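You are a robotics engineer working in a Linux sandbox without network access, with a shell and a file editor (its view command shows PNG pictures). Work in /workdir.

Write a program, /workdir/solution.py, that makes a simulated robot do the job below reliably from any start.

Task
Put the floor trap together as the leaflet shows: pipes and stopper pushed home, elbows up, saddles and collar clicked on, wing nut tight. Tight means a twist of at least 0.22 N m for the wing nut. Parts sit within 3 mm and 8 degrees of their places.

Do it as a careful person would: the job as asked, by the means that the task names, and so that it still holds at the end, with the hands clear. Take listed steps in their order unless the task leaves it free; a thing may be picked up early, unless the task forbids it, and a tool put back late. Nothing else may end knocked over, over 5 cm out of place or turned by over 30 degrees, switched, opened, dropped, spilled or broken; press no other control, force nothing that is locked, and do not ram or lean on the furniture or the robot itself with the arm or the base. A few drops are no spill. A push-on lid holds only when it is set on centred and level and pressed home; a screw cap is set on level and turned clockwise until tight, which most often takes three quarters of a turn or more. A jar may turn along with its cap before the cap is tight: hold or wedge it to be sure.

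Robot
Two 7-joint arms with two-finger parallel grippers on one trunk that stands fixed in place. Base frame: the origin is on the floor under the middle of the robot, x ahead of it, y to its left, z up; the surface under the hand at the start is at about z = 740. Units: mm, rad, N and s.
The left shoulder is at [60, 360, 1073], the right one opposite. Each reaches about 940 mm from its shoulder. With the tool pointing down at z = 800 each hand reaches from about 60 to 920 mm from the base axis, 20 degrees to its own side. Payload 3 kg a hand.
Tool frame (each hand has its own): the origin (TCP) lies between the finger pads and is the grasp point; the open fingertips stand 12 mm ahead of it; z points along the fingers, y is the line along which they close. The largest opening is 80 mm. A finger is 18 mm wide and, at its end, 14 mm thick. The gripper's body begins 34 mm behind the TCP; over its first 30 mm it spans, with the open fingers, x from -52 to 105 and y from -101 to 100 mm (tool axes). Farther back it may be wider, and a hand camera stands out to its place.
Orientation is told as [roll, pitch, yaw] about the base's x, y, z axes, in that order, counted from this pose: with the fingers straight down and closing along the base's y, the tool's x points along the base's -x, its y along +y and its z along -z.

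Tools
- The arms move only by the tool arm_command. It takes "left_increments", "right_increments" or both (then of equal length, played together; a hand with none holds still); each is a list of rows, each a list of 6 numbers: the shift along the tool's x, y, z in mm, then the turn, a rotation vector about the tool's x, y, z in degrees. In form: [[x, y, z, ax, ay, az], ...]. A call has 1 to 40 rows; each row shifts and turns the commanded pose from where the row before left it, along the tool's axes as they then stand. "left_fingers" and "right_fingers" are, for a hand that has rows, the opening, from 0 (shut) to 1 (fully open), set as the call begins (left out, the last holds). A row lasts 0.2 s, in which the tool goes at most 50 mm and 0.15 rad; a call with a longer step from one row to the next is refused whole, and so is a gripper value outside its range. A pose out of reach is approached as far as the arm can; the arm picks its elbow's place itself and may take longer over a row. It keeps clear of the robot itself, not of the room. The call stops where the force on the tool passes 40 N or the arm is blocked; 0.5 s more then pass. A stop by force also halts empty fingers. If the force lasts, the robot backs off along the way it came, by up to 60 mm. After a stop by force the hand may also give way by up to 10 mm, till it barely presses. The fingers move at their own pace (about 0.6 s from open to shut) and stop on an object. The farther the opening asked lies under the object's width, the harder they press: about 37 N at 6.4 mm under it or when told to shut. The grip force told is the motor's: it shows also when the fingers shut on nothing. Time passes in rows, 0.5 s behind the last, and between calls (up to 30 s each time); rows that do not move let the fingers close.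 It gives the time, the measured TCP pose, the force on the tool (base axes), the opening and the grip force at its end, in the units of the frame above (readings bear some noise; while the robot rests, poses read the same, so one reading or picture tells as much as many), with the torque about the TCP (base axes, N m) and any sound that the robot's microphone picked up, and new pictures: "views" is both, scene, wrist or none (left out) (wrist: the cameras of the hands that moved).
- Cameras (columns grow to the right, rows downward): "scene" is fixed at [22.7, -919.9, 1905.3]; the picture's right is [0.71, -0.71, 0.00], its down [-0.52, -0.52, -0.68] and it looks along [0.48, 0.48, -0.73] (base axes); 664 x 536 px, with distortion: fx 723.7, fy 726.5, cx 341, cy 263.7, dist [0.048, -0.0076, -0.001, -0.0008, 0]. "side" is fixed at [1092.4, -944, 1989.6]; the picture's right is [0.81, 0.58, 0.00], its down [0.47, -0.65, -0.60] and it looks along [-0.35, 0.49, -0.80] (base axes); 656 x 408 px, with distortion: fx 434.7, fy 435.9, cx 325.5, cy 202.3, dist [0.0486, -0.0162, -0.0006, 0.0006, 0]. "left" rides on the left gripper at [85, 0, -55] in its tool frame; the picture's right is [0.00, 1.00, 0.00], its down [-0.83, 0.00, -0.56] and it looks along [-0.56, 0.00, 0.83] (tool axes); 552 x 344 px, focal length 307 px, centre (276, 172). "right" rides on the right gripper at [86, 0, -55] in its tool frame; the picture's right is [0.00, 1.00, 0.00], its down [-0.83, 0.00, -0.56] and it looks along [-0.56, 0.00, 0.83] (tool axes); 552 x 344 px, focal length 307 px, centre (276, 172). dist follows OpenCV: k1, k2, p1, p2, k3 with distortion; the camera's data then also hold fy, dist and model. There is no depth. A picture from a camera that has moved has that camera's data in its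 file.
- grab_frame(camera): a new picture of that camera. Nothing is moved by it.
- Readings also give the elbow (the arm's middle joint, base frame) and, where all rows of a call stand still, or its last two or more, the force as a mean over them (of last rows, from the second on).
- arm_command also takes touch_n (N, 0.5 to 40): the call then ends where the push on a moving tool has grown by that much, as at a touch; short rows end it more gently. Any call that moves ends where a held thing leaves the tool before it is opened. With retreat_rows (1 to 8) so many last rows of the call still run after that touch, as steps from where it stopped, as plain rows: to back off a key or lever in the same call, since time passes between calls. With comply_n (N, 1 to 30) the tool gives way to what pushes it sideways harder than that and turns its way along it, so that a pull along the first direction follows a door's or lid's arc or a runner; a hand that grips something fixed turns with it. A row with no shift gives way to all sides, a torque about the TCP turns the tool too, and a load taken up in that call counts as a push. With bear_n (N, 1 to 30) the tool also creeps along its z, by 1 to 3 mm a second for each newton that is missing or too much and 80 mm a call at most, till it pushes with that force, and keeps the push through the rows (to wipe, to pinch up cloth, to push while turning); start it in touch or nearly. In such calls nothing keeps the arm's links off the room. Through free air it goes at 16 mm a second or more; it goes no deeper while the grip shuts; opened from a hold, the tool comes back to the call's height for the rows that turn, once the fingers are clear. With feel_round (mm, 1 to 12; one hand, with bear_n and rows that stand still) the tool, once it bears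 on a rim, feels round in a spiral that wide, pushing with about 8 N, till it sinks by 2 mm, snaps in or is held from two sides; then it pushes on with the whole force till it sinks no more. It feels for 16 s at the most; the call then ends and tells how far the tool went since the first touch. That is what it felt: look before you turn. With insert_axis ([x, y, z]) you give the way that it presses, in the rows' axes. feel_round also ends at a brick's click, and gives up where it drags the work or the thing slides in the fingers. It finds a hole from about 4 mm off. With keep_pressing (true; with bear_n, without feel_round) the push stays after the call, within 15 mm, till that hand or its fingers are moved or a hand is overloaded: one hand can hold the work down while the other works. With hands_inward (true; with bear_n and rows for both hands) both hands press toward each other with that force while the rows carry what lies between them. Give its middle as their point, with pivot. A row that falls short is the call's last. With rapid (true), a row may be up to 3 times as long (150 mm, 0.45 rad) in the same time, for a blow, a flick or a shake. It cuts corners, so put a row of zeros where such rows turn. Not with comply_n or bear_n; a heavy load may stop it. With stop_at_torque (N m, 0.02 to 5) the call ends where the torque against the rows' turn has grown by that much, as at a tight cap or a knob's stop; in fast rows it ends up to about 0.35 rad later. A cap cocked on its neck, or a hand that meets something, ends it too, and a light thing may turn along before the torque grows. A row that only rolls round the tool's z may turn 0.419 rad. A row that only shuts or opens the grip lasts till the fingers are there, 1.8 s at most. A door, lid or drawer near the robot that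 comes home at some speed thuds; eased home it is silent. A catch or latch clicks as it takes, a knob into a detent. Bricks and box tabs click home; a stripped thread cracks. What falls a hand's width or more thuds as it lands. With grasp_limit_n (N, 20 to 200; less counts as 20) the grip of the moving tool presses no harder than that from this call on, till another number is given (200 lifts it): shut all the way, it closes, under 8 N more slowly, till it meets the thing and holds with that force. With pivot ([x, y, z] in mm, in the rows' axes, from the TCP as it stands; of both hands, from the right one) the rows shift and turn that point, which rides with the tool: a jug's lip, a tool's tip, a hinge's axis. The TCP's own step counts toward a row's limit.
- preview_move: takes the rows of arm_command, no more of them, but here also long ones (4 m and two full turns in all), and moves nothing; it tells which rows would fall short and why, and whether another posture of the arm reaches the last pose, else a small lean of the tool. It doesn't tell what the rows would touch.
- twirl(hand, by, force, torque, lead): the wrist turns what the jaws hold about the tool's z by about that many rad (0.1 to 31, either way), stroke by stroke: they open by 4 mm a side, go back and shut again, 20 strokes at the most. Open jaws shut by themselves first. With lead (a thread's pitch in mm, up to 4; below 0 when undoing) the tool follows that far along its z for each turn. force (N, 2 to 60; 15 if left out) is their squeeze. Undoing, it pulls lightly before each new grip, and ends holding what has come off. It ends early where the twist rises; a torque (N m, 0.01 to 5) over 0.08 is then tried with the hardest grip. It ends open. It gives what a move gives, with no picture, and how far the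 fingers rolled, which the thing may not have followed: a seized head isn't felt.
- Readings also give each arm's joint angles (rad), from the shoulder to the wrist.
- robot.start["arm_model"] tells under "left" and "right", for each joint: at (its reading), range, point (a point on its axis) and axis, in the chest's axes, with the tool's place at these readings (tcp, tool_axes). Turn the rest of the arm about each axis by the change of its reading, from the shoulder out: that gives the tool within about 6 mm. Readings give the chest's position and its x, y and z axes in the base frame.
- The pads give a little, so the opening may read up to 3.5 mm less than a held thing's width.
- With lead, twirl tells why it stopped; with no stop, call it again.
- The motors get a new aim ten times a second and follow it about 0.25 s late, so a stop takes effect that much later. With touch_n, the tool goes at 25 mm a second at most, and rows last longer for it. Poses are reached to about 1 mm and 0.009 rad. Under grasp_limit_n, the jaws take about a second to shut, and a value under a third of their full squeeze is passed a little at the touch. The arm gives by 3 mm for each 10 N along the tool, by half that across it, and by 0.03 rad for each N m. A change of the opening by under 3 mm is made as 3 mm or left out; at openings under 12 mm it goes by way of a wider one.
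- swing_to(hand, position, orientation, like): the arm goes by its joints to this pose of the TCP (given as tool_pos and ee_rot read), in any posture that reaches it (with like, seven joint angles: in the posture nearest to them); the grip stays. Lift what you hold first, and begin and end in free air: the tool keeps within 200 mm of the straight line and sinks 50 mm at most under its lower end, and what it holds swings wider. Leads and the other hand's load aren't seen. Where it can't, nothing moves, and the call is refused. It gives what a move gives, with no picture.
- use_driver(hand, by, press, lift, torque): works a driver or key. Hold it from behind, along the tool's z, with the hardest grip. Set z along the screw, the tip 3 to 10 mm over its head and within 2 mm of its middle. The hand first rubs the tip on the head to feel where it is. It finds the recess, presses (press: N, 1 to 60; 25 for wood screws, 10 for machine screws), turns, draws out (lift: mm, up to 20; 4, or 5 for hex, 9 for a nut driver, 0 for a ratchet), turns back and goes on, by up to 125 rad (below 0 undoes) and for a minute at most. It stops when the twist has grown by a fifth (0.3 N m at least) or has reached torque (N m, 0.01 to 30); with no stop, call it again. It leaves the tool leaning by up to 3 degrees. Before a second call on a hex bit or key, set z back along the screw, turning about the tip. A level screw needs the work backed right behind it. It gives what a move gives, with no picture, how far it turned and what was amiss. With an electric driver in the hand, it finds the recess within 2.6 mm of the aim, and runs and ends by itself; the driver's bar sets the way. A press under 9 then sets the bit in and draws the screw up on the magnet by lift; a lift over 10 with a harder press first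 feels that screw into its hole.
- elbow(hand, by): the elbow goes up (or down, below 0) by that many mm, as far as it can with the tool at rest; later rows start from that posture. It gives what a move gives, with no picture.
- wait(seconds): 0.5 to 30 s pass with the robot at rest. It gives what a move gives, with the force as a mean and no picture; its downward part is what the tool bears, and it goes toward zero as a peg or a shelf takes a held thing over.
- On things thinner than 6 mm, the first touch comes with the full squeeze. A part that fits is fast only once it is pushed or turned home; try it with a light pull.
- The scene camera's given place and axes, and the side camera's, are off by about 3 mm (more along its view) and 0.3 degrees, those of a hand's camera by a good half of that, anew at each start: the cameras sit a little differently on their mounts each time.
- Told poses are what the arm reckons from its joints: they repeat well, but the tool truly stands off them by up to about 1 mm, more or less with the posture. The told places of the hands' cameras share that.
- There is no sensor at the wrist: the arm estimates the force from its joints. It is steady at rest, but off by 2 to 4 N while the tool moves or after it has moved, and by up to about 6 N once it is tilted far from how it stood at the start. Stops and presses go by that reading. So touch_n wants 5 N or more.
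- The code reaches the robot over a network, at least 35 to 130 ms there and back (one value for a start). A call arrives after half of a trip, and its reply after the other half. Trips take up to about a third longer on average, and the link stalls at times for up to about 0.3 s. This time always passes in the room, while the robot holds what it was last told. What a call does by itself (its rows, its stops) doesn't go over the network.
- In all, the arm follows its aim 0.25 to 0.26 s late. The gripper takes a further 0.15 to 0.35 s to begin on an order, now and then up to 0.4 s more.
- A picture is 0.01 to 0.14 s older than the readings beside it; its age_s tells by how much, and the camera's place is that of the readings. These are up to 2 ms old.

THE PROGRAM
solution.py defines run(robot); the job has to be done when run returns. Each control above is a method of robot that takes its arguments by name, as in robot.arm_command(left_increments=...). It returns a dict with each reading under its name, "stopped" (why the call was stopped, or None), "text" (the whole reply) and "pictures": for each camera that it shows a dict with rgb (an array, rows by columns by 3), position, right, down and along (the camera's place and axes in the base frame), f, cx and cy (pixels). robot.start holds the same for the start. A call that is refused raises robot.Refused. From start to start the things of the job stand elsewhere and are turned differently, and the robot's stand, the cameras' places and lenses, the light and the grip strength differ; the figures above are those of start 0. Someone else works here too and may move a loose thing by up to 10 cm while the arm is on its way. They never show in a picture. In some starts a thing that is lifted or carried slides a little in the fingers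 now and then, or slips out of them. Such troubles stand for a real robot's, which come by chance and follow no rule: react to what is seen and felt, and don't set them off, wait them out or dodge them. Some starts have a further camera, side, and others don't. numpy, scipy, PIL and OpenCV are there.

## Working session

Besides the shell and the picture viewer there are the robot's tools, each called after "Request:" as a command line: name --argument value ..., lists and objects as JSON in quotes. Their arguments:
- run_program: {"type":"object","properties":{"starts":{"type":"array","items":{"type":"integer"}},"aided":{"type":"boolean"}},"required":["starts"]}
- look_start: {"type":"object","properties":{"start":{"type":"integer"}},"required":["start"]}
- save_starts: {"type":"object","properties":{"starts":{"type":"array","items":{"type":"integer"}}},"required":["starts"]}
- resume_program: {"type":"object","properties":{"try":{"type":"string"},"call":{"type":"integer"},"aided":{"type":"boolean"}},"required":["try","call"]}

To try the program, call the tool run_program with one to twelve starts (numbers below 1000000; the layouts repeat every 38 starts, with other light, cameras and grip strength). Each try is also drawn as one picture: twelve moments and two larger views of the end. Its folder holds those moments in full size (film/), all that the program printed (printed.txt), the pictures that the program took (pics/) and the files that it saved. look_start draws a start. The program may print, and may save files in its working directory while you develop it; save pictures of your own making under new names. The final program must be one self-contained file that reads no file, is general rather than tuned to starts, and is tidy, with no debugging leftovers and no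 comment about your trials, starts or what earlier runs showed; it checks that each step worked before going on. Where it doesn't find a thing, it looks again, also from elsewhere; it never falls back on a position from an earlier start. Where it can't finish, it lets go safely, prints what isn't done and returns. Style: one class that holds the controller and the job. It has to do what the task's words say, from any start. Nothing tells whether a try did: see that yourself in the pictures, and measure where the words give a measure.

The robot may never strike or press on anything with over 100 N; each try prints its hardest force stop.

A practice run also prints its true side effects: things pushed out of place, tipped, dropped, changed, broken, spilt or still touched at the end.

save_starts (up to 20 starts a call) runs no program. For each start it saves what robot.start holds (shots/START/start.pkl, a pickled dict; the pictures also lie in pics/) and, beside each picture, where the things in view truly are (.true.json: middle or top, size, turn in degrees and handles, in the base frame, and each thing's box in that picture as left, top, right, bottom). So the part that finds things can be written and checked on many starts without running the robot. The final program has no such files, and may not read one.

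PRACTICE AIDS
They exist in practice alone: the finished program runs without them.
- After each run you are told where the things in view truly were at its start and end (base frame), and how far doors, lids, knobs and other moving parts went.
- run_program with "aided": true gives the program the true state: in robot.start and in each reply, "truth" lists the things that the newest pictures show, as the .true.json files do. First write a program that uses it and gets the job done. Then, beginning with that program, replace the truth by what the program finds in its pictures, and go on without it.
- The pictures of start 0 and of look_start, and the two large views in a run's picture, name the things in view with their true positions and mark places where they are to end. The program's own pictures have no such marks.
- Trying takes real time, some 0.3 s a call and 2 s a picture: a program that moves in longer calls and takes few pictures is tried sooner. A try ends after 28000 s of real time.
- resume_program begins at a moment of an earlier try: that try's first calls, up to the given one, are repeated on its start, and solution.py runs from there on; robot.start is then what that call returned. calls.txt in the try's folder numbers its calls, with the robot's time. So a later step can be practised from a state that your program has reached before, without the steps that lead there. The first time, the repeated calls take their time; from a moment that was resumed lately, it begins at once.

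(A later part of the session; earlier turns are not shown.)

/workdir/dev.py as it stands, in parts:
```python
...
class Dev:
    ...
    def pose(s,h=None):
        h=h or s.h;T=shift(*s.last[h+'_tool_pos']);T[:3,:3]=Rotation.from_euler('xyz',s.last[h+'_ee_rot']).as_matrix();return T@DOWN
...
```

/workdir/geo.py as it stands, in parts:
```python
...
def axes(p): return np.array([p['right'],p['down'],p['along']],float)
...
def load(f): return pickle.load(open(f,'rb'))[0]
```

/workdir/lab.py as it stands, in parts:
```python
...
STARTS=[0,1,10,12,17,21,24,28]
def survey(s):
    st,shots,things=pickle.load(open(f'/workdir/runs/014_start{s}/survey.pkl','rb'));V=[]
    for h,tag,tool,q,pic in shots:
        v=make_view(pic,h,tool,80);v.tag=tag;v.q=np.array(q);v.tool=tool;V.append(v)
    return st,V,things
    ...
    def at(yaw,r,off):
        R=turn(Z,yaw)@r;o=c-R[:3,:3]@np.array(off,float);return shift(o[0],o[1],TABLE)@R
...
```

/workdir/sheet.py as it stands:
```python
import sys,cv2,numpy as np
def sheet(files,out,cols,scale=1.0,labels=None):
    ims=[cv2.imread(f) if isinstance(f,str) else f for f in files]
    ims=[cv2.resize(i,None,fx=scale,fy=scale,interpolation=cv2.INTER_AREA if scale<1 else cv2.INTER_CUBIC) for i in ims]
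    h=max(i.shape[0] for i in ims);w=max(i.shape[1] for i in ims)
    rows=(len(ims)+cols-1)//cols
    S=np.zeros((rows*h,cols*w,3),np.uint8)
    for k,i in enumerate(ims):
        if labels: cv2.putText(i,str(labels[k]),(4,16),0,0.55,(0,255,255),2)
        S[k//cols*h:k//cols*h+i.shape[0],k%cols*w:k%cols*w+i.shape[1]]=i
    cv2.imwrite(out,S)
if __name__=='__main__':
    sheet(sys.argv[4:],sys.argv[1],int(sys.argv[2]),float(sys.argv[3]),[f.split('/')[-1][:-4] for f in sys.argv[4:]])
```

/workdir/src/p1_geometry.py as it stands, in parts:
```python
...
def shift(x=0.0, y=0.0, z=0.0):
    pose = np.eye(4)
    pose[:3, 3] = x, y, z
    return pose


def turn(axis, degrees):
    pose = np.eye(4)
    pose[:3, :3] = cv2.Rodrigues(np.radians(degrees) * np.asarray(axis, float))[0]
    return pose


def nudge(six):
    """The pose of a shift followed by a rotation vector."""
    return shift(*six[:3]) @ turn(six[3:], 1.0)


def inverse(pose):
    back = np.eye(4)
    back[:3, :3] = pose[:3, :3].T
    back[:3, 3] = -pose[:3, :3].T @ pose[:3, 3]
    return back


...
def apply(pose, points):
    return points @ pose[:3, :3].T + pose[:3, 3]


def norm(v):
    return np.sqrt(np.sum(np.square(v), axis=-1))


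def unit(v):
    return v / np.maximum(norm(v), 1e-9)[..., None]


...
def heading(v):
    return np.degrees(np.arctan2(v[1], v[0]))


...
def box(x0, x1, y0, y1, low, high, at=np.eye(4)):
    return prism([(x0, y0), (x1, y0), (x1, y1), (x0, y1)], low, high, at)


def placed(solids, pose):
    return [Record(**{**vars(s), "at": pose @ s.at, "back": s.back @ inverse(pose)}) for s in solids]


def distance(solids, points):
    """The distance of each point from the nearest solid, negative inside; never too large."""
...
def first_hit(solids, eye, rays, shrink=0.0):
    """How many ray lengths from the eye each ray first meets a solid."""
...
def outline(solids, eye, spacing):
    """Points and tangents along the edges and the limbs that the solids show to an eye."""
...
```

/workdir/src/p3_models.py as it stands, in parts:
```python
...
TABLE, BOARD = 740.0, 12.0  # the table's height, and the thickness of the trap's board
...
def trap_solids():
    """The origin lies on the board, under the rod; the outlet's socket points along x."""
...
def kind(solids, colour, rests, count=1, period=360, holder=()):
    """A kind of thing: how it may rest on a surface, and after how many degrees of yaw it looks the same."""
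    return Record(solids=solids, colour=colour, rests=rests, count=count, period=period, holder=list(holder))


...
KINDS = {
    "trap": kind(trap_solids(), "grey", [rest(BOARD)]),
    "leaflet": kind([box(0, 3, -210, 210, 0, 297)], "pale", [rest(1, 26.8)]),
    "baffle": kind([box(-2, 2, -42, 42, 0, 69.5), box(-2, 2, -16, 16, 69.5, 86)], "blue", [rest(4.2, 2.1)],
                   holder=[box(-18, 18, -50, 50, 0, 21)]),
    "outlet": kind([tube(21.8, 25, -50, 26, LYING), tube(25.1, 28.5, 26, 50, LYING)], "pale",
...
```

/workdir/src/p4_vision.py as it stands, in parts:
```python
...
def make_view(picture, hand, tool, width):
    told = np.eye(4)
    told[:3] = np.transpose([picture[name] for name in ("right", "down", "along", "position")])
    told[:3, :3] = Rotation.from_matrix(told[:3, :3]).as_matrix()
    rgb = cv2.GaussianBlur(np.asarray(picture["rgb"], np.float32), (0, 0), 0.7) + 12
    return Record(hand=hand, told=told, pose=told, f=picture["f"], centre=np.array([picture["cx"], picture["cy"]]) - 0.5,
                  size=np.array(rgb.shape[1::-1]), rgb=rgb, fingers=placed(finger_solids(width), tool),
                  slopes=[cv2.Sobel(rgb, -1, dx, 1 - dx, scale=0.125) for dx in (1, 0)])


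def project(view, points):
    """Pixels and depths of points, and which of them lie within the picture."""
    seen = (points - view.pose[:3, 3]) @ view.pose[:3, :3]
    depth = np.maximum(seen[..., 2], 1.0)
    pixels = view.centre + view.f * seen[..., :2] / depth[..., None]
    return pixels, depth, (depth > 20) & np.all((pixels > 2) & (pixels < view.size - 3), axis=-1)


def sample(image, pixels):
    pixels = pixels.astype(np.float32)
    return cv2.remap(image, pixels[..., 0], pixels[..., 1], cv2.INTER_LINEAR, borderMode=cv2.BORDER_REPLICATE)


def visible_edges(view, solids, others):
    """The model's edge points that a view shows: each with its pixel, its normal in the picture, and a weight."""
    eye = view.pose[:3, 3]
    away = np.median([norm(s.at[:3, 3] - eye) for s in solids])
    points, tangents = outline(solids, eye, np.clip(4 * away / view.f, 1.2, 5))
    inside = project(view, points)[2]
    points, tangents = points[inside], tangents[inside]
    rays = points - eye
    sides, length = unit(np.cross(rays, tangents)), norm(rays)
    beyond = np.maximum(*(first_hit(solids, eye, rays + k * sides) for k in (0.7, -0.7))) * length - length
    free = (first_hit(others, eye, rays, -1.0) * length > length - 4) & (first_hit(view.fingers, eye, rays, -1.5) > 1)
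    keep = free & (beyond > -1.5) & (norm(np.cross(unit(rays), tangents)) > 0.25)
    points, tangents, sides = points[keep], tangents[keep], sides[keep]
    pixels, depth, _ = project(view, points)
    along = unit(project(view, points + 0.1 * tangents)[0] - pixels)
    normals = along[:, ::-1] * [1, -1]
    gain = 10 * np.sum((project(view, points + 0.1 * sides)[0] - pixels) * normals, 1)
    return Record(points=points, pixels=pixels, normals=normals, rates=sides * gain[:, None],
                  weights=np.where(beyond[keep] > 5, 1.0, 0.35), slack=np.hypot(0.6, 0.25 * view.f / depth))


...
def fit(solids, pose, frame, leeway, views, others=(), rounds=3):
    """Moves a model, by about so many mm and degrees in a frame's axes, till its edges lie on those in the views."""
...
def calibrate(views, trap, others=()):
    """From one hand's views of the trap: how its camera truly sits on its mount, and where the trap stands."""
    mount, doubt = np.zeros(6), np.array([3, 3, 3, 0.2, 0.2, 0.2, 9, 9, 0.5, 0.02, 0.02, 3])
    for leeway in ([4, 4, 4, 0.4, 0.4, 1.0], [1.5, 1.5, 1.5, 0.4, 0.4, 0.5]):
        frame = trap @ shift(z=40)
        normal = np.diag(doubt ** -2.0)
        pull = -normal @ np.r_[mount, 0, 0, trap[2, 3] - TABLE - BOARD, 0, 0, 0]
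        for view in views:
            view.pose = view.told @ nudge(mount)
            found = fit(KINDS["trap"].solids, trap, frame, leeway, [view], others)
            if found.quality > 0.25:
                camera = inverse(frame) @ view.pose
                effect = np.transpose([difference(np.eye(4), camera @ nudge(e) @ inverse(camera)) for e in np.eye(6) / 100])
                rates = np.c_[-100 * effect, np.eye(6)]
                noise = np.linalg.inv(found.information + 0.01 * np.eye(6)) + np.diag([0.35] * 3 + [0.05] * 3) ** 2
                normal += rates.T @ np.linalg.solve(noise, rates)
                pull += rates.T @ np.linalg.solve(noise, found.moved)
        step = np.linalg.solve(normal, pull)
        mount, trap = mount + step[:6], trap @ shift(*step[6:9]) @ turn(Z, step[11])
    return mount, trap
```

```bash
cd /workdir; python3 - <<'EOF'
s=open('src/p4_vision.py').read()
s=s.replace('''    beyond = np.maximum(*(first_hit(solids, eye, rays + k * sides) for k in (0.7, -0.7))) * length - length
''','''    one, other = (first_hit(solids, eye, rays + k * sides) for k in (0.7, -0.7))
    sides[other > one] *= -1
    beyond = np.maximum(one, other) * length - length
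''').replace('''    along = unit(project(view, points + 0.1 * tangents)[0] - pixels)
    normals = along[:, ::-1] * [1, -1]
    gain = 10 * np.sum((project(view, points + 0.1 * sides)[0] - pixels) * normals, 1)
    return Record(points=points, pixels=pixels, normals=normals, rates=sides * gain[:, None],
''','''    normals = unit(project(view, points + 0.1 * tangents)[0] - pixels)[:, ::-1] * [1, -1]
    gain = 10 * np.sum((project(view, points + 0.1 * sides)[0] - pixels) * normals, 1, keepdims=True)
    return Record(points=points, pixels=pixels, normals=normals * np.sign(gain), rates=sides * np.abs(gain),
''').replace("each with its pixel, its normal in the picture","each with its pixel, its outward normal there")
s=s.replace("Record(hand=hand, told=told,","Record(hand=hand, tool=tool, told=told,")
s=s.replace("np.diag([0.35] * 3 + [0.05] * 3)","np.diag([0.25] * 3 + [0.05] * 3)").replace("if found.quality > 0.25:","if found.quality > 0.25 and found.seen > 300:")
s=s.replace('''    return mount, trap
''','''    for view in views:
        view.pose = view.told @ nudge(mount)
    return mount, trap


def pad_offset(views):
    """How far the open fingers truly stand from the told TCP, in the tool's axes."""
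    pads = [box(-9.4, 9.4, *sorted((k * 40.5, k * 48.7)), -4.8, 9.1) for k in (1, -1)]
    riding = [Record(**{**vars(view), "pose": inverse(view.tool) @ view.pose, "fingers": []}) for view in views]
    return fit(pads, np.eye(4), np.eye(4), [1.2, 1.2, 1.2, 0, 0, 0], riding).pose
''')
open('src/p4_vision.py','w').write(s)
s=open('src/p3_models.py').read()
s=s.replace('kind(trap_solids(), "grey"','kind(trap_solids(), "brown"')
open('src/p3_models.py','w').write(s)
EOF
cat > src/p5_find.py <<'EOF'


# ---------------------------------------------------------------- finding things by their colours

CELL, LAYER, CORNER, CELLS = 4.0, 6.0, np.array([380.0, -780.0]), (190, 390)  # the grid over the table
COLOURS = {  # against the table's wood: the ranges of greyness, redness and brightness
    "pale": ((0.19, 0.55), (-1, 0.0), (-0.9, 9)), "grey": ((0.15, 0.55), (-1, 0.0), (-9, 0.45)),
    "black": ((0.13, 0.55), (-1, 0.02), (-9, -0.25)), "blue": ((0.47, 9), (-1, 0.0), (-9, 9)),
    "red": ((-9, 9), (0.25, 9), (-9, 9)), "brass": ((-9, -0.2), (-1, 0.3), (-9, 9)),
    "brown": ((-0.04, 0.17), (0.022, 0.2), (-9, 0.2)),
}


def tones(rgb):
    red, green, blue = np.moveaxis(np.log(rgb), -1, 0)
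    return np.stack([blue - red, red - green, (red + green + blue) / 3], -1)


def wood_tones(views):
    """The tones of the table, which fills most of these views."""
    grid = np.stack(np.meshgrid(np.arange(500, 950, 8.0), np.arange(-600, 600, 8.0), TABLE), -1).reshape(-1, 3)
    pixels = [(view, *project(view, grid)) for view in views]
    found = np.vstack([tones(sample(view.rgb, at[inside][None])[0]) for view, at, _, inside in pixels if inside.any()])
    return np.median(found[found[:, 0] < np.percentile(found[:, 0], 55)], 0)


def likeness(view, colour):
    """For each pixel, from 0 to 1, how much it looks like the colour."""
    if colour not in view.likeness:
        low, high = np.transpose(COLOURS[colour])
        tone = tones(view.rgb) - view.wood
        inside = np.minimum(tone - low, high - tone) / [0.1, 0.05, 0.4]
        view.likeness[colour] = np.clip(0.5 + inside.min(-1), 0, 1).astype(np.float32)
    return view.likeness[colour]


def uncovered(view, solids):
    """A picture that is 0 where the fingers or these solids show, and 1 elsewhere."""
    mask = np.ones(view.rgb.shape[:2], np.float32)
    for solid in (*view.fingers, *solids):
        pixels, depth, inside = project(view, outline([solid], view.pose[:3, 3], 8)[0])
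        if inside.any():
            hull = cv2.convexHull(pixels[depth > 20].round().astype(np.int32))
            cv2.fillConvexPoly(mask, hull, 0)
    return cv2.erode(mask, np.ones((3, 3)))


def colour_volume(views, colour, known, layers):
    """For the cells of each layer over the table: what share of the views that see them show the colour there."""
    sums = np.zeros((layers, *CELLS, 2), np.float32)
    for view in views:
        free = uncovered(view, known)
        image = np.dstack([likeness(view, colour) * free, free])
        lens = np.array([[view.f, 0, view.centre[0]], [0, view.f, view.centre[1]], [0, 0, 1]]) @ inverse(view.pose)[:3]
        for k in range(layers):
            plane = lens @ [[0, CELL, CORNER[0]], [CELL, 0, CORNER[1]], [0, 0, TABLE + (k + 0.5) * LAYER], [0, 0, 1]]
            depth = plane[2, 0] * np.arange(CELLS[1]) + plane[2, 1] * np.arange(CELLS[0])[:, None] + plane[2, 2]
            layer = cv2.warpPerspective(image, plane, CELLS[::-1], flags=cv2.INTER_LINEAR | cv2.WARP_INVERSE_MAP)
            sums[k] += layer * np.where(depth > 20, (300 / np.maximum(depth, 200)) ** 2, 0).astype(np.float32)[..., None]
    return sums[..., 0] / (sums[..., 1] + 0.25)


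def stencil(solids, count=70):
    """Points inside a resting model and points just around it, low enough to lie within the layers."""
    edges = outline(solids, 1000 * Z, 10)[0]
    low, high = edges.min(0) - [14, 14, 0], np.minimum(edges.max(0) + [14, 14, 0], [999, 999, 83])
    points = np.random.default_rng(0).uniform(np.maximum(low, [-999, -999, 0]), high, (12000, 3))
    gaps = distance(solids, points)
    return points[gaps < 0.5][:count], points[(gaps > 5) & (gaps < 13)][:count]


def guesses(kind, resting, volume, floor, allowed, count):
    """The poses at which the kind's shape best fills its colour's volume; the floor tells the surface's layer."""
    inside, around = stencil(placed(kind.solids, resting))
    points = np.vstack([inside, around])
    weights = np.r_[np.full(len(inside), 1 / len(inside)), np.full(len(around), -0.7 / len(around))].astype(np.float32)
    yaws = np.arange(0, max(kind.period, 1), 10 if norm(points).max() > 90 else 15)
    padded, scores = np.pad(volume, ((0, 0), (70, 70), (70, 70))), np.zeros((len(yaws), *CELLS), np.float32)
    for level in np.unique(floor[allowed]):
        rows, columns = np.nonzero(allowed & (floor == level))
        a, b, c, d = rows.min(), rows.max() + 1, columns.min(), columns.max() + 1
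        for yaw, score in zip(yaws, scores):
            cells = (apply(turn(Z, yaw), points) / [CELL, CELL, LAYER] + [70.5, 70.5, level]).astype(int)
            total = sum(w * padded[k, a + i:b + i, c + j:d + j] for w, (i, j, k) in zip(weights, cells))
            np.copyto(score[a:b, c:d], total, where=(allowed & (floor == level))[a:b, c:d])
    found = []
    for _ in range(count):
        k, i, j = np.unravel_index(scores.argmax(), scores.shape)
        if scores[k, i, j] > 0.05:
            found.append((scores[k, i, j], shift(*(CORNER + CELL * np.array([i, j])), TABLE + floor[i, j] * LAYER)
                          @ turn(Z, yaws[k]) @ resting))
        scores[np.arange(k - 2, k + 3) % len(yaws), max(i - 4, 0):i + 5, max(j - 4, 0):j + 5] = 0
    return found


def contrast(solids, colour, views, others):
    """How much more of the colour the views show just inside the model's outline than just outside it."""
    gains = [np.zeros(1)]
    for view in views:
        edges = visible_edges(view, solids, others)
        rim = edges.weights == 1
        if rim.any():
            steps = edges.normals[rim, None] * edges.slack[rim, None, None] * np.array([-2.6, 2.6])[:, None]
            gains.append(sample(likeness(view, colour), edges.pixels[rim, None] + steps) @ [1, -1])
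    return np.concatenate(gains).mean()


def best_views(views, point, others, count):
    """The views that show a point nearest and unhidden."""
    def rank(view):
        eye, (pixel, depth, inside) = view.pose[:3, 3], project(view, point)
        hidden = first_hit([*view.fingers, *others], eye, (point - eye)[None])[0] < 0.9
        return depth * (1 + (np.abs(pixel - view.centre) / view.centre).max() ** 4) + 1e3 * hidden + 1e4 * (not inside)

    return sorted(views, key=rank)[:count]


def settle(kind, pose, views, others, leeway, rounds=3):
    """Fits a thing that rests on a level surface, and rates the fit."""
    middle = apply(pose, np.mean([s.at[:3, 3] + s.at[:3, 2] * (s.low + s.high) / 2 for s in kind.solids], 0))
    size = max(25.0, norm(outline(kind.solids, 1000 * Z, 10)[0]).max())
    spin = 70 * leeway / size * (kind.period > 0)
    views = best_views(views, middle * [1, 1, 0] + [0, 0, min(middle[2], TABLE + 50)], others, 4)
    found = fit(kind.solids, pose, shift(*middle), [leeway, leeway, 0, 0, 0, spin], views, others, rounds)
    found.score = found.quality + 0.5 * contrast(placed(kind.solids, found.pose), kind.colour, views, others)
    return found


def overlap(kind, pose, solids):
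    """The share of a model's outline that lies within these solids."""
    return np.mean(distance(solids, apply(pose, outline(kind.solids, 1000 * Z, 8)[0])) < -0.5)


def search(kind, views, known, floor, allowed, count):
    """The best rated places, apart from each other, where things of a kind rest; no more than count."""
    volume = colour_volume(views, kind.colour, known, 16)
    tries = [guess for resting in kind.rests for guess in guesses(kind, resting, volume, floor, allowed, 3 + 4 * count)]
    tries = [pose for _, pose in sorted(tries, key=lambda guess: -guess[0])[:5 + 5 * count]]
    leeway = 15 if kind is KINDS["leaflet"] else 4
    fits = sorted((settle(kind, pose, views, known, leeway, 2) for pose in tries), key=lambda found: -found.score)
    places, taken = [], list(known)
    for found in fits:
        middle = apply(found.pose, outline(kind.solids, 1000 * Z, 8)[0].mean(0))
        apart = all(norm(middle - other.middle) > 36 for other in places)
        if len(places) < count and apart and overlap(kind, found.pose, taken) < 0.03:
            found.middle = middle
            places.append(found)
            taken += placed(kind.solids, found.pose)
    return places
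EOF
sed -i 's/size=np.array(rgb.shape\[1::-1\]), rgb=rgb, fingers/size=np.array(rgb.shape[1::-1]), rgb=rgb, likeness={}, fingers/' src/p4_vision.py
cat > t7.py <<'EOF'
from lab import *
parts=pickle.load(open('tmp/parts.pkl','rb'))
def err(n,P,s):
    return min((norm(P[:3,3]-Q[:3,3]).round(1),round(abs((heading(P[:3,1])-heading(Q[:3,1])+(KINDS[n].period or 1e-3)/2)%(KINDS[n].period or 1e-3)-(KINDS[n].period or 1e-3)/2))) for m,Q in parts[s] if m==n)
for s in [int(a) for a in sys.argv[1:]] or STARTS:
    st,V,things=survey(s);t0=time.time()
    for h in('left','right'):
        w=wood_tones([v for v in V if v.hand==h and v.tag[0]=='s'])
        for v in V:
            if v.hand==h:v.wood=w
    floor=np.zeros(CELLS,int);allowed=np.ones(CELLS,bool)
    r=search(KINDS['trap'],[v for v in V if v.tag[0]=='s'],[],floor,allowed,1);line='%d trap %.2f %s'%(s,r[0].score,err('trap',r[0].pose,s))
    T={h:calibrate([v for v in V if v.hand==h],r[0].pose)[1] for h in('left','right')};trap=T['right']
    for v in V:v.pose=trap@inverse(T[v.hand])@v.pose
    known=placed(KINDS['trap'].solids,trap)[1:]
    G=np.stack(np.meshgrid(*[CORNER[i]+CELL*np.arange(CELLS[i]) for i in(0,1)],[746],indexing='ij'),-1).reshape(-1,3)
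    floor=2*(distance(placed(KINDS['trap'].solids[:1],trap),G)<0).reshape(CELLS)
    for n in('leaflet','lid','branch','outlet','stopper','collar','baffle','bung','saddle','nut'):
        k=KINDS[n];t=time.time();R=search(k,V,known,floor,allowed,k.count+1);line+=' | '+n[:3]
        for i,r in enumerate(R):
            e=err(n,r.pose,s);line+=' %s%.2f/%.2f%s'%('' if i<k.count else '(',r.quality,r.score,'' if e[0]<3.5 and e[1]<3 or i>=k.count else '!%s,%s'%e)
        for r in R[:k.count]:known+=placed(k.solids,r.pose)
    print(line,'t %.0f'%(time.time()-t0),flush=True)
EOF
export OMP_NUM_THREADS=1; python3 t7.py
```

```text
0 trap 0.18 (np.float64(16.9), 0) | lea 0.65/0.60!1.8,180 (0.48/0.50 | lid 0.65/1.02 (0.09/0.14 | bra 0.48/0.80 0.46/0.77 0.41/0.70 (0.15/0.26 | out 0.58/0.96 (0.14/0.25 | sto 0.56/0.87 (0.11/0.19 | col 0.51/0.80 (0.13/0.30 | baf 0.32/0.51!4.7,179 (0.06/0.07 | bun 0.52/0.87 0.47/0.78!1.3,3 0.46/0.75 | sad 0.44/0.68 0.44/0.66 0.39/0.59 (0.30/0.56 | nut 0.48/0.83 (0.16/0.22 t 22
1 trap 0.48 (np.float64(0.6), 0) | lea 0.60/0.99!59.5,180 (0.50/0.88 | lid 0.79/1.21 (0.11/0.14 | bra 0.54/0.83 0.51/0.80 0.49/0.79 (0.11/0.20 | out 0.65/1.06 (0.23/0.26 | sto 0.59/0.94 | col 0.55/0.90 (0.16/0.22 | baf 0.39/0.62 | bun 0.48/0.84 0.52/0.83 0.39/0.68!3.8,23 | sad 0.51/0.75 0.48/0.72 0.45/0.63 (0.24/0.31 | nut 0.52/0.83 (0.20/0.31 t 25
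10 trap 0.34 (np.float64(0.8), 0) | lea 0.62/1.03!12.9,180 (0.47/0.73 | lid 0.76/1.15 (0.08/0.12 | bra 0.46/0.78!3.5,0 0.46/0.76 0.42/0.75 (0.10/0.16 | out 0.59/0.98!4.0,0 | sto 0.51/0.88!3.5,1 | col 0.56/0.90 (0.14/0.16 | baf 0.49/0.72 (0.13/0.16 | bun 0.50/0.83!3.2,3 0.46/0.80!3.1,3 0.40/0.75!3.2,10 (0.13/0.18 | sad 0.50/0.77 0.52/0.74 0.47/0.56!0.2,180 (0.16/0.19 | nut 0.49/0.74 (0.22/0.33 t 24
12 trap 0.18 (np.float64(25.4), 0) | lea 0.43/0.75 (0.24/0.33 | lid 0.55/0.94 (0.09/0.15 | bra 0.39/0.69 0.35/0.60 0.31/0.59 (0.14/0.26 | out 0.53/0.93!4.1,0 | sto 0.32/0.60 | col 0.45/0.75 (0.14/0.21 | baf 0.35/0.53!5.0,179 (0.06/0.08 | bun 0.32/0.63!0.4,43 0.31/0.61 0.33/0.58!1.6,5 | sad 0.40/0.69 0.34/0.58 0.32/0.53 (0.17/0.20 | nut 0.33/0.57 (0.18/0.22 t 24
17 trap 0.16 (np.float64(25.7), 1) | lea 0.60/0.89!82.3,179 (0.60/0.88 | lid 0.47/0.76 (0.11/0.13 | bra 0.38/0.60!5.9,1 0.34/0.56!6.3,2 0.36/0.55!5.8,1 (0.14/0.20 | out 0.41/0.68!6.8,1 (0.27/0.40 | sto 0.37/0.60!5.8,1 (0.08/0.16 | col 0.37/0.66 (0.12/0.20 | baf 0.32/0.50 (0.17/0.25 | bun 0.45/0.73!3.9,1 0.35/0.59!5.5,11 0.31/0.54 (0.15/0.20 | sad 0.31/0.55 0.28/0.53 0.24/0.47 (0.14/0.21 | nut 0.26/0.49 (0.24/0.33 t 24
21 trap 0.17 (np.float64(21.0), 0) | lea 0.54/0.88!32.5,180 (0.41/0.74 | lid 0.67/1.02 (0.09/0.13 | bra 0.38/0.67 0.38/0.62 0.34/0.60 (0.11/0.22 | out 0.48/0.84 (0.10/0.17 | sto 0.46/0.81 | col 0.48/0.78 (0.20/0.28 | baf 0.30/0.52!5.4,180 (0.07/0.08 | bun 0.45/0.80!1.7,5 0.41/0.76!1.8,8 0.36/0.65!2.7,4 | sad 0.36/0.61 0.36/0.61 0.33/0.58 (0.36/0.50 | nut 0.37/0.59 (0.17/0.19 t 24
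24 trap 0.51 (np.float64(0.3), 0) | lea 0.73/1.20 (0.44/0.72 | lid 0.71/1.12 (0.07/0.12 | bra 0.55/0.88 0.52/0.82 0.49/0.80 (0.15/0.27 | out 0.64/1.03 (0.17/0.26 | sto 0.52/0.89 (0.16/0.28 | col 0.57/0.91 (0.14/0.22 | baf 0.55/0.84 (0.23/0.31 | bun 0.48/0.83!1.6,9 0.48/0.80 0.48/0.77 | sad 0.57/0.83 0.50/0.79 0.48/0.75 (0.37/0.66 | nut 0.59/0.91 (0.20/0.29 t 23
28 trap 0.48 (np.float64(1.3), 0) | lea 0.67/1.08!42.9,180 (0.68/1.08 | lid 0.69/1.09 (0.09/0.15 | bra 0.40/0.68 0.38/0.66 0.34/0.63 (0.10/0.18 | out 0.49/0.87 (0.12/0.23 | sto 0.40/0.70 (0.11/0.17 | col 0.58/0.83 (0.11/0.15 | baf 0.46/0.70 (0.11/0.14 | bun 0.51/0.84 0.43/0.76!1.1,36 0.39/0.72 | sad 0.54/0.79 0.50/0.74 0.50/0.72 (0.44/0.45 | nut 0.52/0.84 (0.18/0.32 t 23
```

```bash
cd /workdir && ls && wc -l src/* *.py && cat src/p1_geometry.py src/p2_arm.py
```

```text
ba.py
base.py
crop.py
dev.py
exp.py
geo.py
kin.py
lab.py
last.sh
m_grip.py
m_parts.py
m_trap.py
m_trap2.py
m_trap3.py
m_x.py
meas.py
pics
runs
sheet.py
shots
solution.py
src
start0
t1.py
t2.py
t3.py
t4.py
t5.py
t6.py
t7.py
tmp
truth.py
  147 src/p1_geometry.py
   55 src/p2_arm.py
   68 src/p3_models.py
  150 src/p4_vision.py
  149 src/p5_find.py
   62 ba.py
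   64 base.py
    8 crop.py
   43 dev.py
   25 exp.py
   28 geo.py
   15 kin.py
   34 lab.py
   16 m_grip.py
   37 m_parts.py
   21 m_trap.py
   25 m_trap2.py
    9 m_trap3.py
   22 m_x.py
   95 meas.py
   13 sheet.py
  270 solution.py
    6 t1.py
   11 t2.py
   16 t3.py
   24 t4.py
   36 t5.py
   25 t6.py
   23 t7.py
    7 truth.py
 1504 total
from types import SimpleNamespace as Record

import cv2
import numpy as np
from scipy.spatial.transform import Rotation

# ---------------------------------------------------------------- poses (4 x 4, mm and degrees)

X, Y, Z = np.eye(3)


def shift(x=0.0, y=0.0, z=0.0):
    pose = np.eye(4)
    pose[:3, 3] = x, y, z
    return pose


def turn(axis, degrees):
    pose = np.eye(4)
    pose[:3, :3] = cv2.Rodrigues(np.radians(degrees) * np.asarray(axis, float))[0]
    return pose


def nudge(six):
    """The pose of a shift followed by a rotation vector."""
    return shift(*six[:3]) @ turn(six[3:], 1.0)


def inverse(pose):
    back = np.eye(4)
    back[:3, :3] = pose[:3, :3].T
    back[:3, 3] = -pose[:3, :3].T @ pose[:3, 3]
    return back


def difference(a, b):
    """The shift and rotation vector, in the axes of a, that lead from a to b."""
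    step = inverse(a) @ b
    return np.r_[step[:3, 3], Rotation.from_matrix(step[:3, :3]).as_rotvec(degrees=True)]


def apply(pose, points):
    return points @ pose[:3, :3].T + pose[:3, 3]


def norm(v):
    return np.sqrt(np.sum(np.square(v), axis=-1))


def unit(v):
    return v / np.maximum(norm(v), 1e-9)[..., None]


def angle(a, b):
    return np.degrees(np.arccos(np.clip(unit(a) @ unit(b), -1, 1)))


def heading(v):
    return np.degrees(np.arctan2(v[1], v[0]))


# ---------------------------------------------------------------- solids, extruded along their own z

def tube(inner, outer, low, high, at=np.eye(4)):
    return Record(at=at, back=inverse(at), low=low, high=high, inner=inner, outer=outer, corners=None)


def prism(corners, low, high, at=np.eye(4)):
    """A convex prism; the corners run counter-clockwise."""
    corners = np.array(corners, float)
    sides = unit(np.roll(corners, -1, 0) - corners)
    normals = np.c_[sides[:, 1], -sides[:, 0]]
    return Record(at=at, back=inverse(at), low=low, high=high, corners=corners,
                  normals=normals, offsets=np.sum(normals * corners, 1))


def box(x0, x1, y0, y1, low, high, at=np.eye(4)):
    return prism([(x0, y0), (x1, y0), (x1, y1), (x0, y1)], low, high, at)


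def placed(solids, pose):
    return [Record(**{**vars(s), "at": pose @ s.at, "back": s.back @ inverse(pose)}) for s in solids]


def distance(solids, points):
    """The distance of each point from the nearest solid, negative inside; never too large."""
    nearest = np.full(len(points), np.inf)
    for s in solids:
        p = apply(s.back, points)
        along = np.maximum(s.low - p[:, 2], p[:, 2] - s.high)
        if s.corners is None:
            radius = np.hypot(p[:, 0], p[:, 1])
            across = np.maximum(radius - s.outer, s.inner - radius) if s.inner else radius - s.outer
        else:
            across = (p[:, :2] @ s.normals.T - s.offsets).max(1)
        outside = np.hypot(np.maximum(along, 0), np.maximum(across, 0))
        nearest = np.minimum(nearest, outside + np.minimum(np.maximum(along, across), 0))
    return nearest


def first_hit(solids, eye, rays, shrink=0.0):
    """How many ray lengths from the eye each ray first meets a solid."""
    nearest = np.full(len(rays), np.inf)
    for s in solids:
        o, d = apply(s.back, eye), rays @ s.at[:3, :3] + 1e-9
        ends = (s.low + shrink - o[2]) / d[:, 2], (s.high - shrink - o[2]) / d[:, 2]
        enter, leave = np.maximum(np.minimum(*ends), 0), np.maximum(*ends)
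        if s.corners is None:
            a, b, c = d[:, 0] ** 2 + d[:, 1] ** 2, d[:, :2] @ o[:2], o[:2] @ o[:2]
            half = np.sqrt(np.maximum(b * b - a * (c - (s.outer - shrink) ** 2), 0))
            enter, leave = np.maximum(enter, (-b - half) / a), np.minimum(leave, (-b + half) / a)
            if s.inner:
                half = np.sqrt(np.maximum(b * b - a * (c - (s.inner + shrink) ** 2), 0))
                enter = np.where(np.abs(enter * a + b) < half, (-b + half) / a, enter)
        else:
            rate = d[:, :2] @ s.normals.T + 1e-12
            cross = (s.offsets - shrink - s.normals @ o[:2]) / rate
            enter = np.maximum(enter, np.where(rate < 0, cross, 0).max(1))
            leave = np.minimum(leave, np.where(rate > 0, cross, np.inf).min(1))
        nearest = np.where(enter < leave, np.minimum(nearest, enter), nearest)
    return nearest


def outline(solids, eye, spacing):
    """Points and tangents along the edges and the limbs that the solids show to an eye."""
    points, tangents = [], []
    for s in solids:
        lines, own, ways = [], [], []
        if s.corners is None:
            for radius in filter(None, (s.inner, s.outer)):
                a = np.linspace(0, 2 * np.pi, max(8, int(2 * np.pi * radius / spacing)), endpoint=False)
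                for z in (s.low, s.high):
                    own.append(np.c_[radius * np.cos(a), radius * np.sin(a), 0 * a + z])
                    ways.append(np.c_[-np.sin(a), np.cos(a), 0 * a])
            o = apply(s.back, eye)
            a = np.arctan2(o[1], o[0]) + np.array([1, -1]) * np.arccos(min(1, s.outer / (norm(o[:2]) + 1e-9)))
            posts = s.outer * np.c_[np.cos(a), np.sin(a)]
        else:
            posts = s.corners
            lines = [((*a, z), (*b, z)) for a, b in zip(posts, np.roll(posts, -1, 0)) for z in (s.low, s.high)]
        for a, b in np.array(lines + [((*p, s.low), (*p, s.high)) for p in posts]):
            count = int(norm(b - a) / spacing + 0.3)
            own.append(a + np.outer((np.arange(count) + 0.5) / max(count, 1), b - a))
            ways.append(np.tile(unit(b - a), (count, 1)))
        points.append(apply(s.at, np.vstack(own)))
        tangents.append(np.vstack(ways) @ s.at[:3, :3].T)
    return np.vstack(points), np.vstack(tangents)


# ---------------------------------------------------------------- the arm and the hand

DOWN = np.diag([-1.0, 1.0, -1.0, 1.0])  # the tool with its fingers straight down
PAD = 4.0  # the middle of the pads lies this far ahead of the TCP


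def arm_chain(start, hand):
    model, chest = start["arm_model"][hand], np.eye(4)
    chest[:3, :3], chest[:3, 3] = np.transpose(start["chest axes"]), start["chest position"]
    tool = shift(*model["tcp"])
    tool[:3, :3] = Rotation.from_matrix(np.transpose(model["tool_axes"])).as_matrix()
    return Record(at=np.array(model["at"]), limits=np.array(model["range"]), tool=chest @ tool,
                  points=apply(chest, np.array(model["point"])), axes=unit(np.array(model["axis"])) @ chest[:3, :3].T)


def forward(chain, joints):
    """For rows of joint angles: the tool's poses, and a point on each joint's axis and that axis."""
    count = len(joints)
    vectors = (joints - chain.at)[:, :, None] * chain.axes
    turns = Rotation.from_rotvec(vectors.reshape(-1, 3)).as_matrix().reshape(count, 7, 3, 3)
    steps = np.tile(np.eye(4), (count, 7, 1, 1))
    steps[..., :3, :3], steps[..., :3, 3] = turns, chain.points - np.einsum("nkij,kj->nki", turns, chain.points)
    for k in range(1, 7):
        steps[:, k] = steps[:, k - 1] @ steps[:, k]
    points = np.einsum("nkij,kj->nki", steps[..., :3, :3], chain.points) + steps[..., :3, 3]
    return steps[:, 6] @ chain.tool, points, np.einsum("nkij,kj->nki", steps[..., :3, :3], chain.axes)


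def postures(chain, tools):
    """Joint angles, with the elbow up, for each of the tool's poses, and whether they reach it with room to spare."""
    tools = np.asarray(tools)
    joints = np.tile([0.0, 0.5, 0.0, 1.7, 0.0, 0.9, 0.0], (len(tools), 1))
    away = tools[:, :3, 3] - 150 * tools[:, :3, 2] - chain.points[0]
    joints[:, 0] = np.arctan2(away[:, 1], away[:, 0]) * np.sign(chain.axes[0, 2])
    straighten = np.array([0, 0, 1.0, 0, 0.3, 0, 0])
    for step in range(16):
        now, points, axes = forward(chain, joints)
        twist = Rotation.from_matrix(tools[:, :3, :3] @ now[:, :3, :3].transpose(0, 2, 1))
        if step == 0:
            quaternion = twist.as_quat()
            joints[:, 6] = 2 * np.arctan2(np.sum(quaternion[:, :3] * axes[:, 6], 1), quaternion[:, 3])
            continue
        error = np.c_[(tools[:, :3, 3] - now[:, :3, 3]) / 300, twist.as_rotvec()]
        jacobian = np.concatenate([np.cross(axes, now[:, None, :3, 3] - points) / 300, axes], 2)
        pull = straighten * 0.02 * 0.6 ** step
        damping = pull + (0.02 * 0.6 ** step + 0.1 * norm(error) ** 2)[:, None]
        normal = jacobian @ jacobian.transpose(0, 2, 1) + damping[:, None] * np.eye(7)
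        joints += np.linalg.solve(normal, jacobian @ error[..., None] - (pull * joints)[..., None])[..., 0]
        joints[:, 3] = np.maximum(joints[:, 3], 0.55)
    middle = chain.limits[6].mean()
    joints[:, 6] = (joints[:, 6] - middle + np.pi) % (2 * np.pi) - np.pi + middle
    spare = np.minimum(joints - chain.limits[:, 0], chain.limits[:, 1] - joints).min(1)
    return joints, (norm(error) < 3e-3) & (spare > 0.1) & (joints[:, 3] > 0.68)
```

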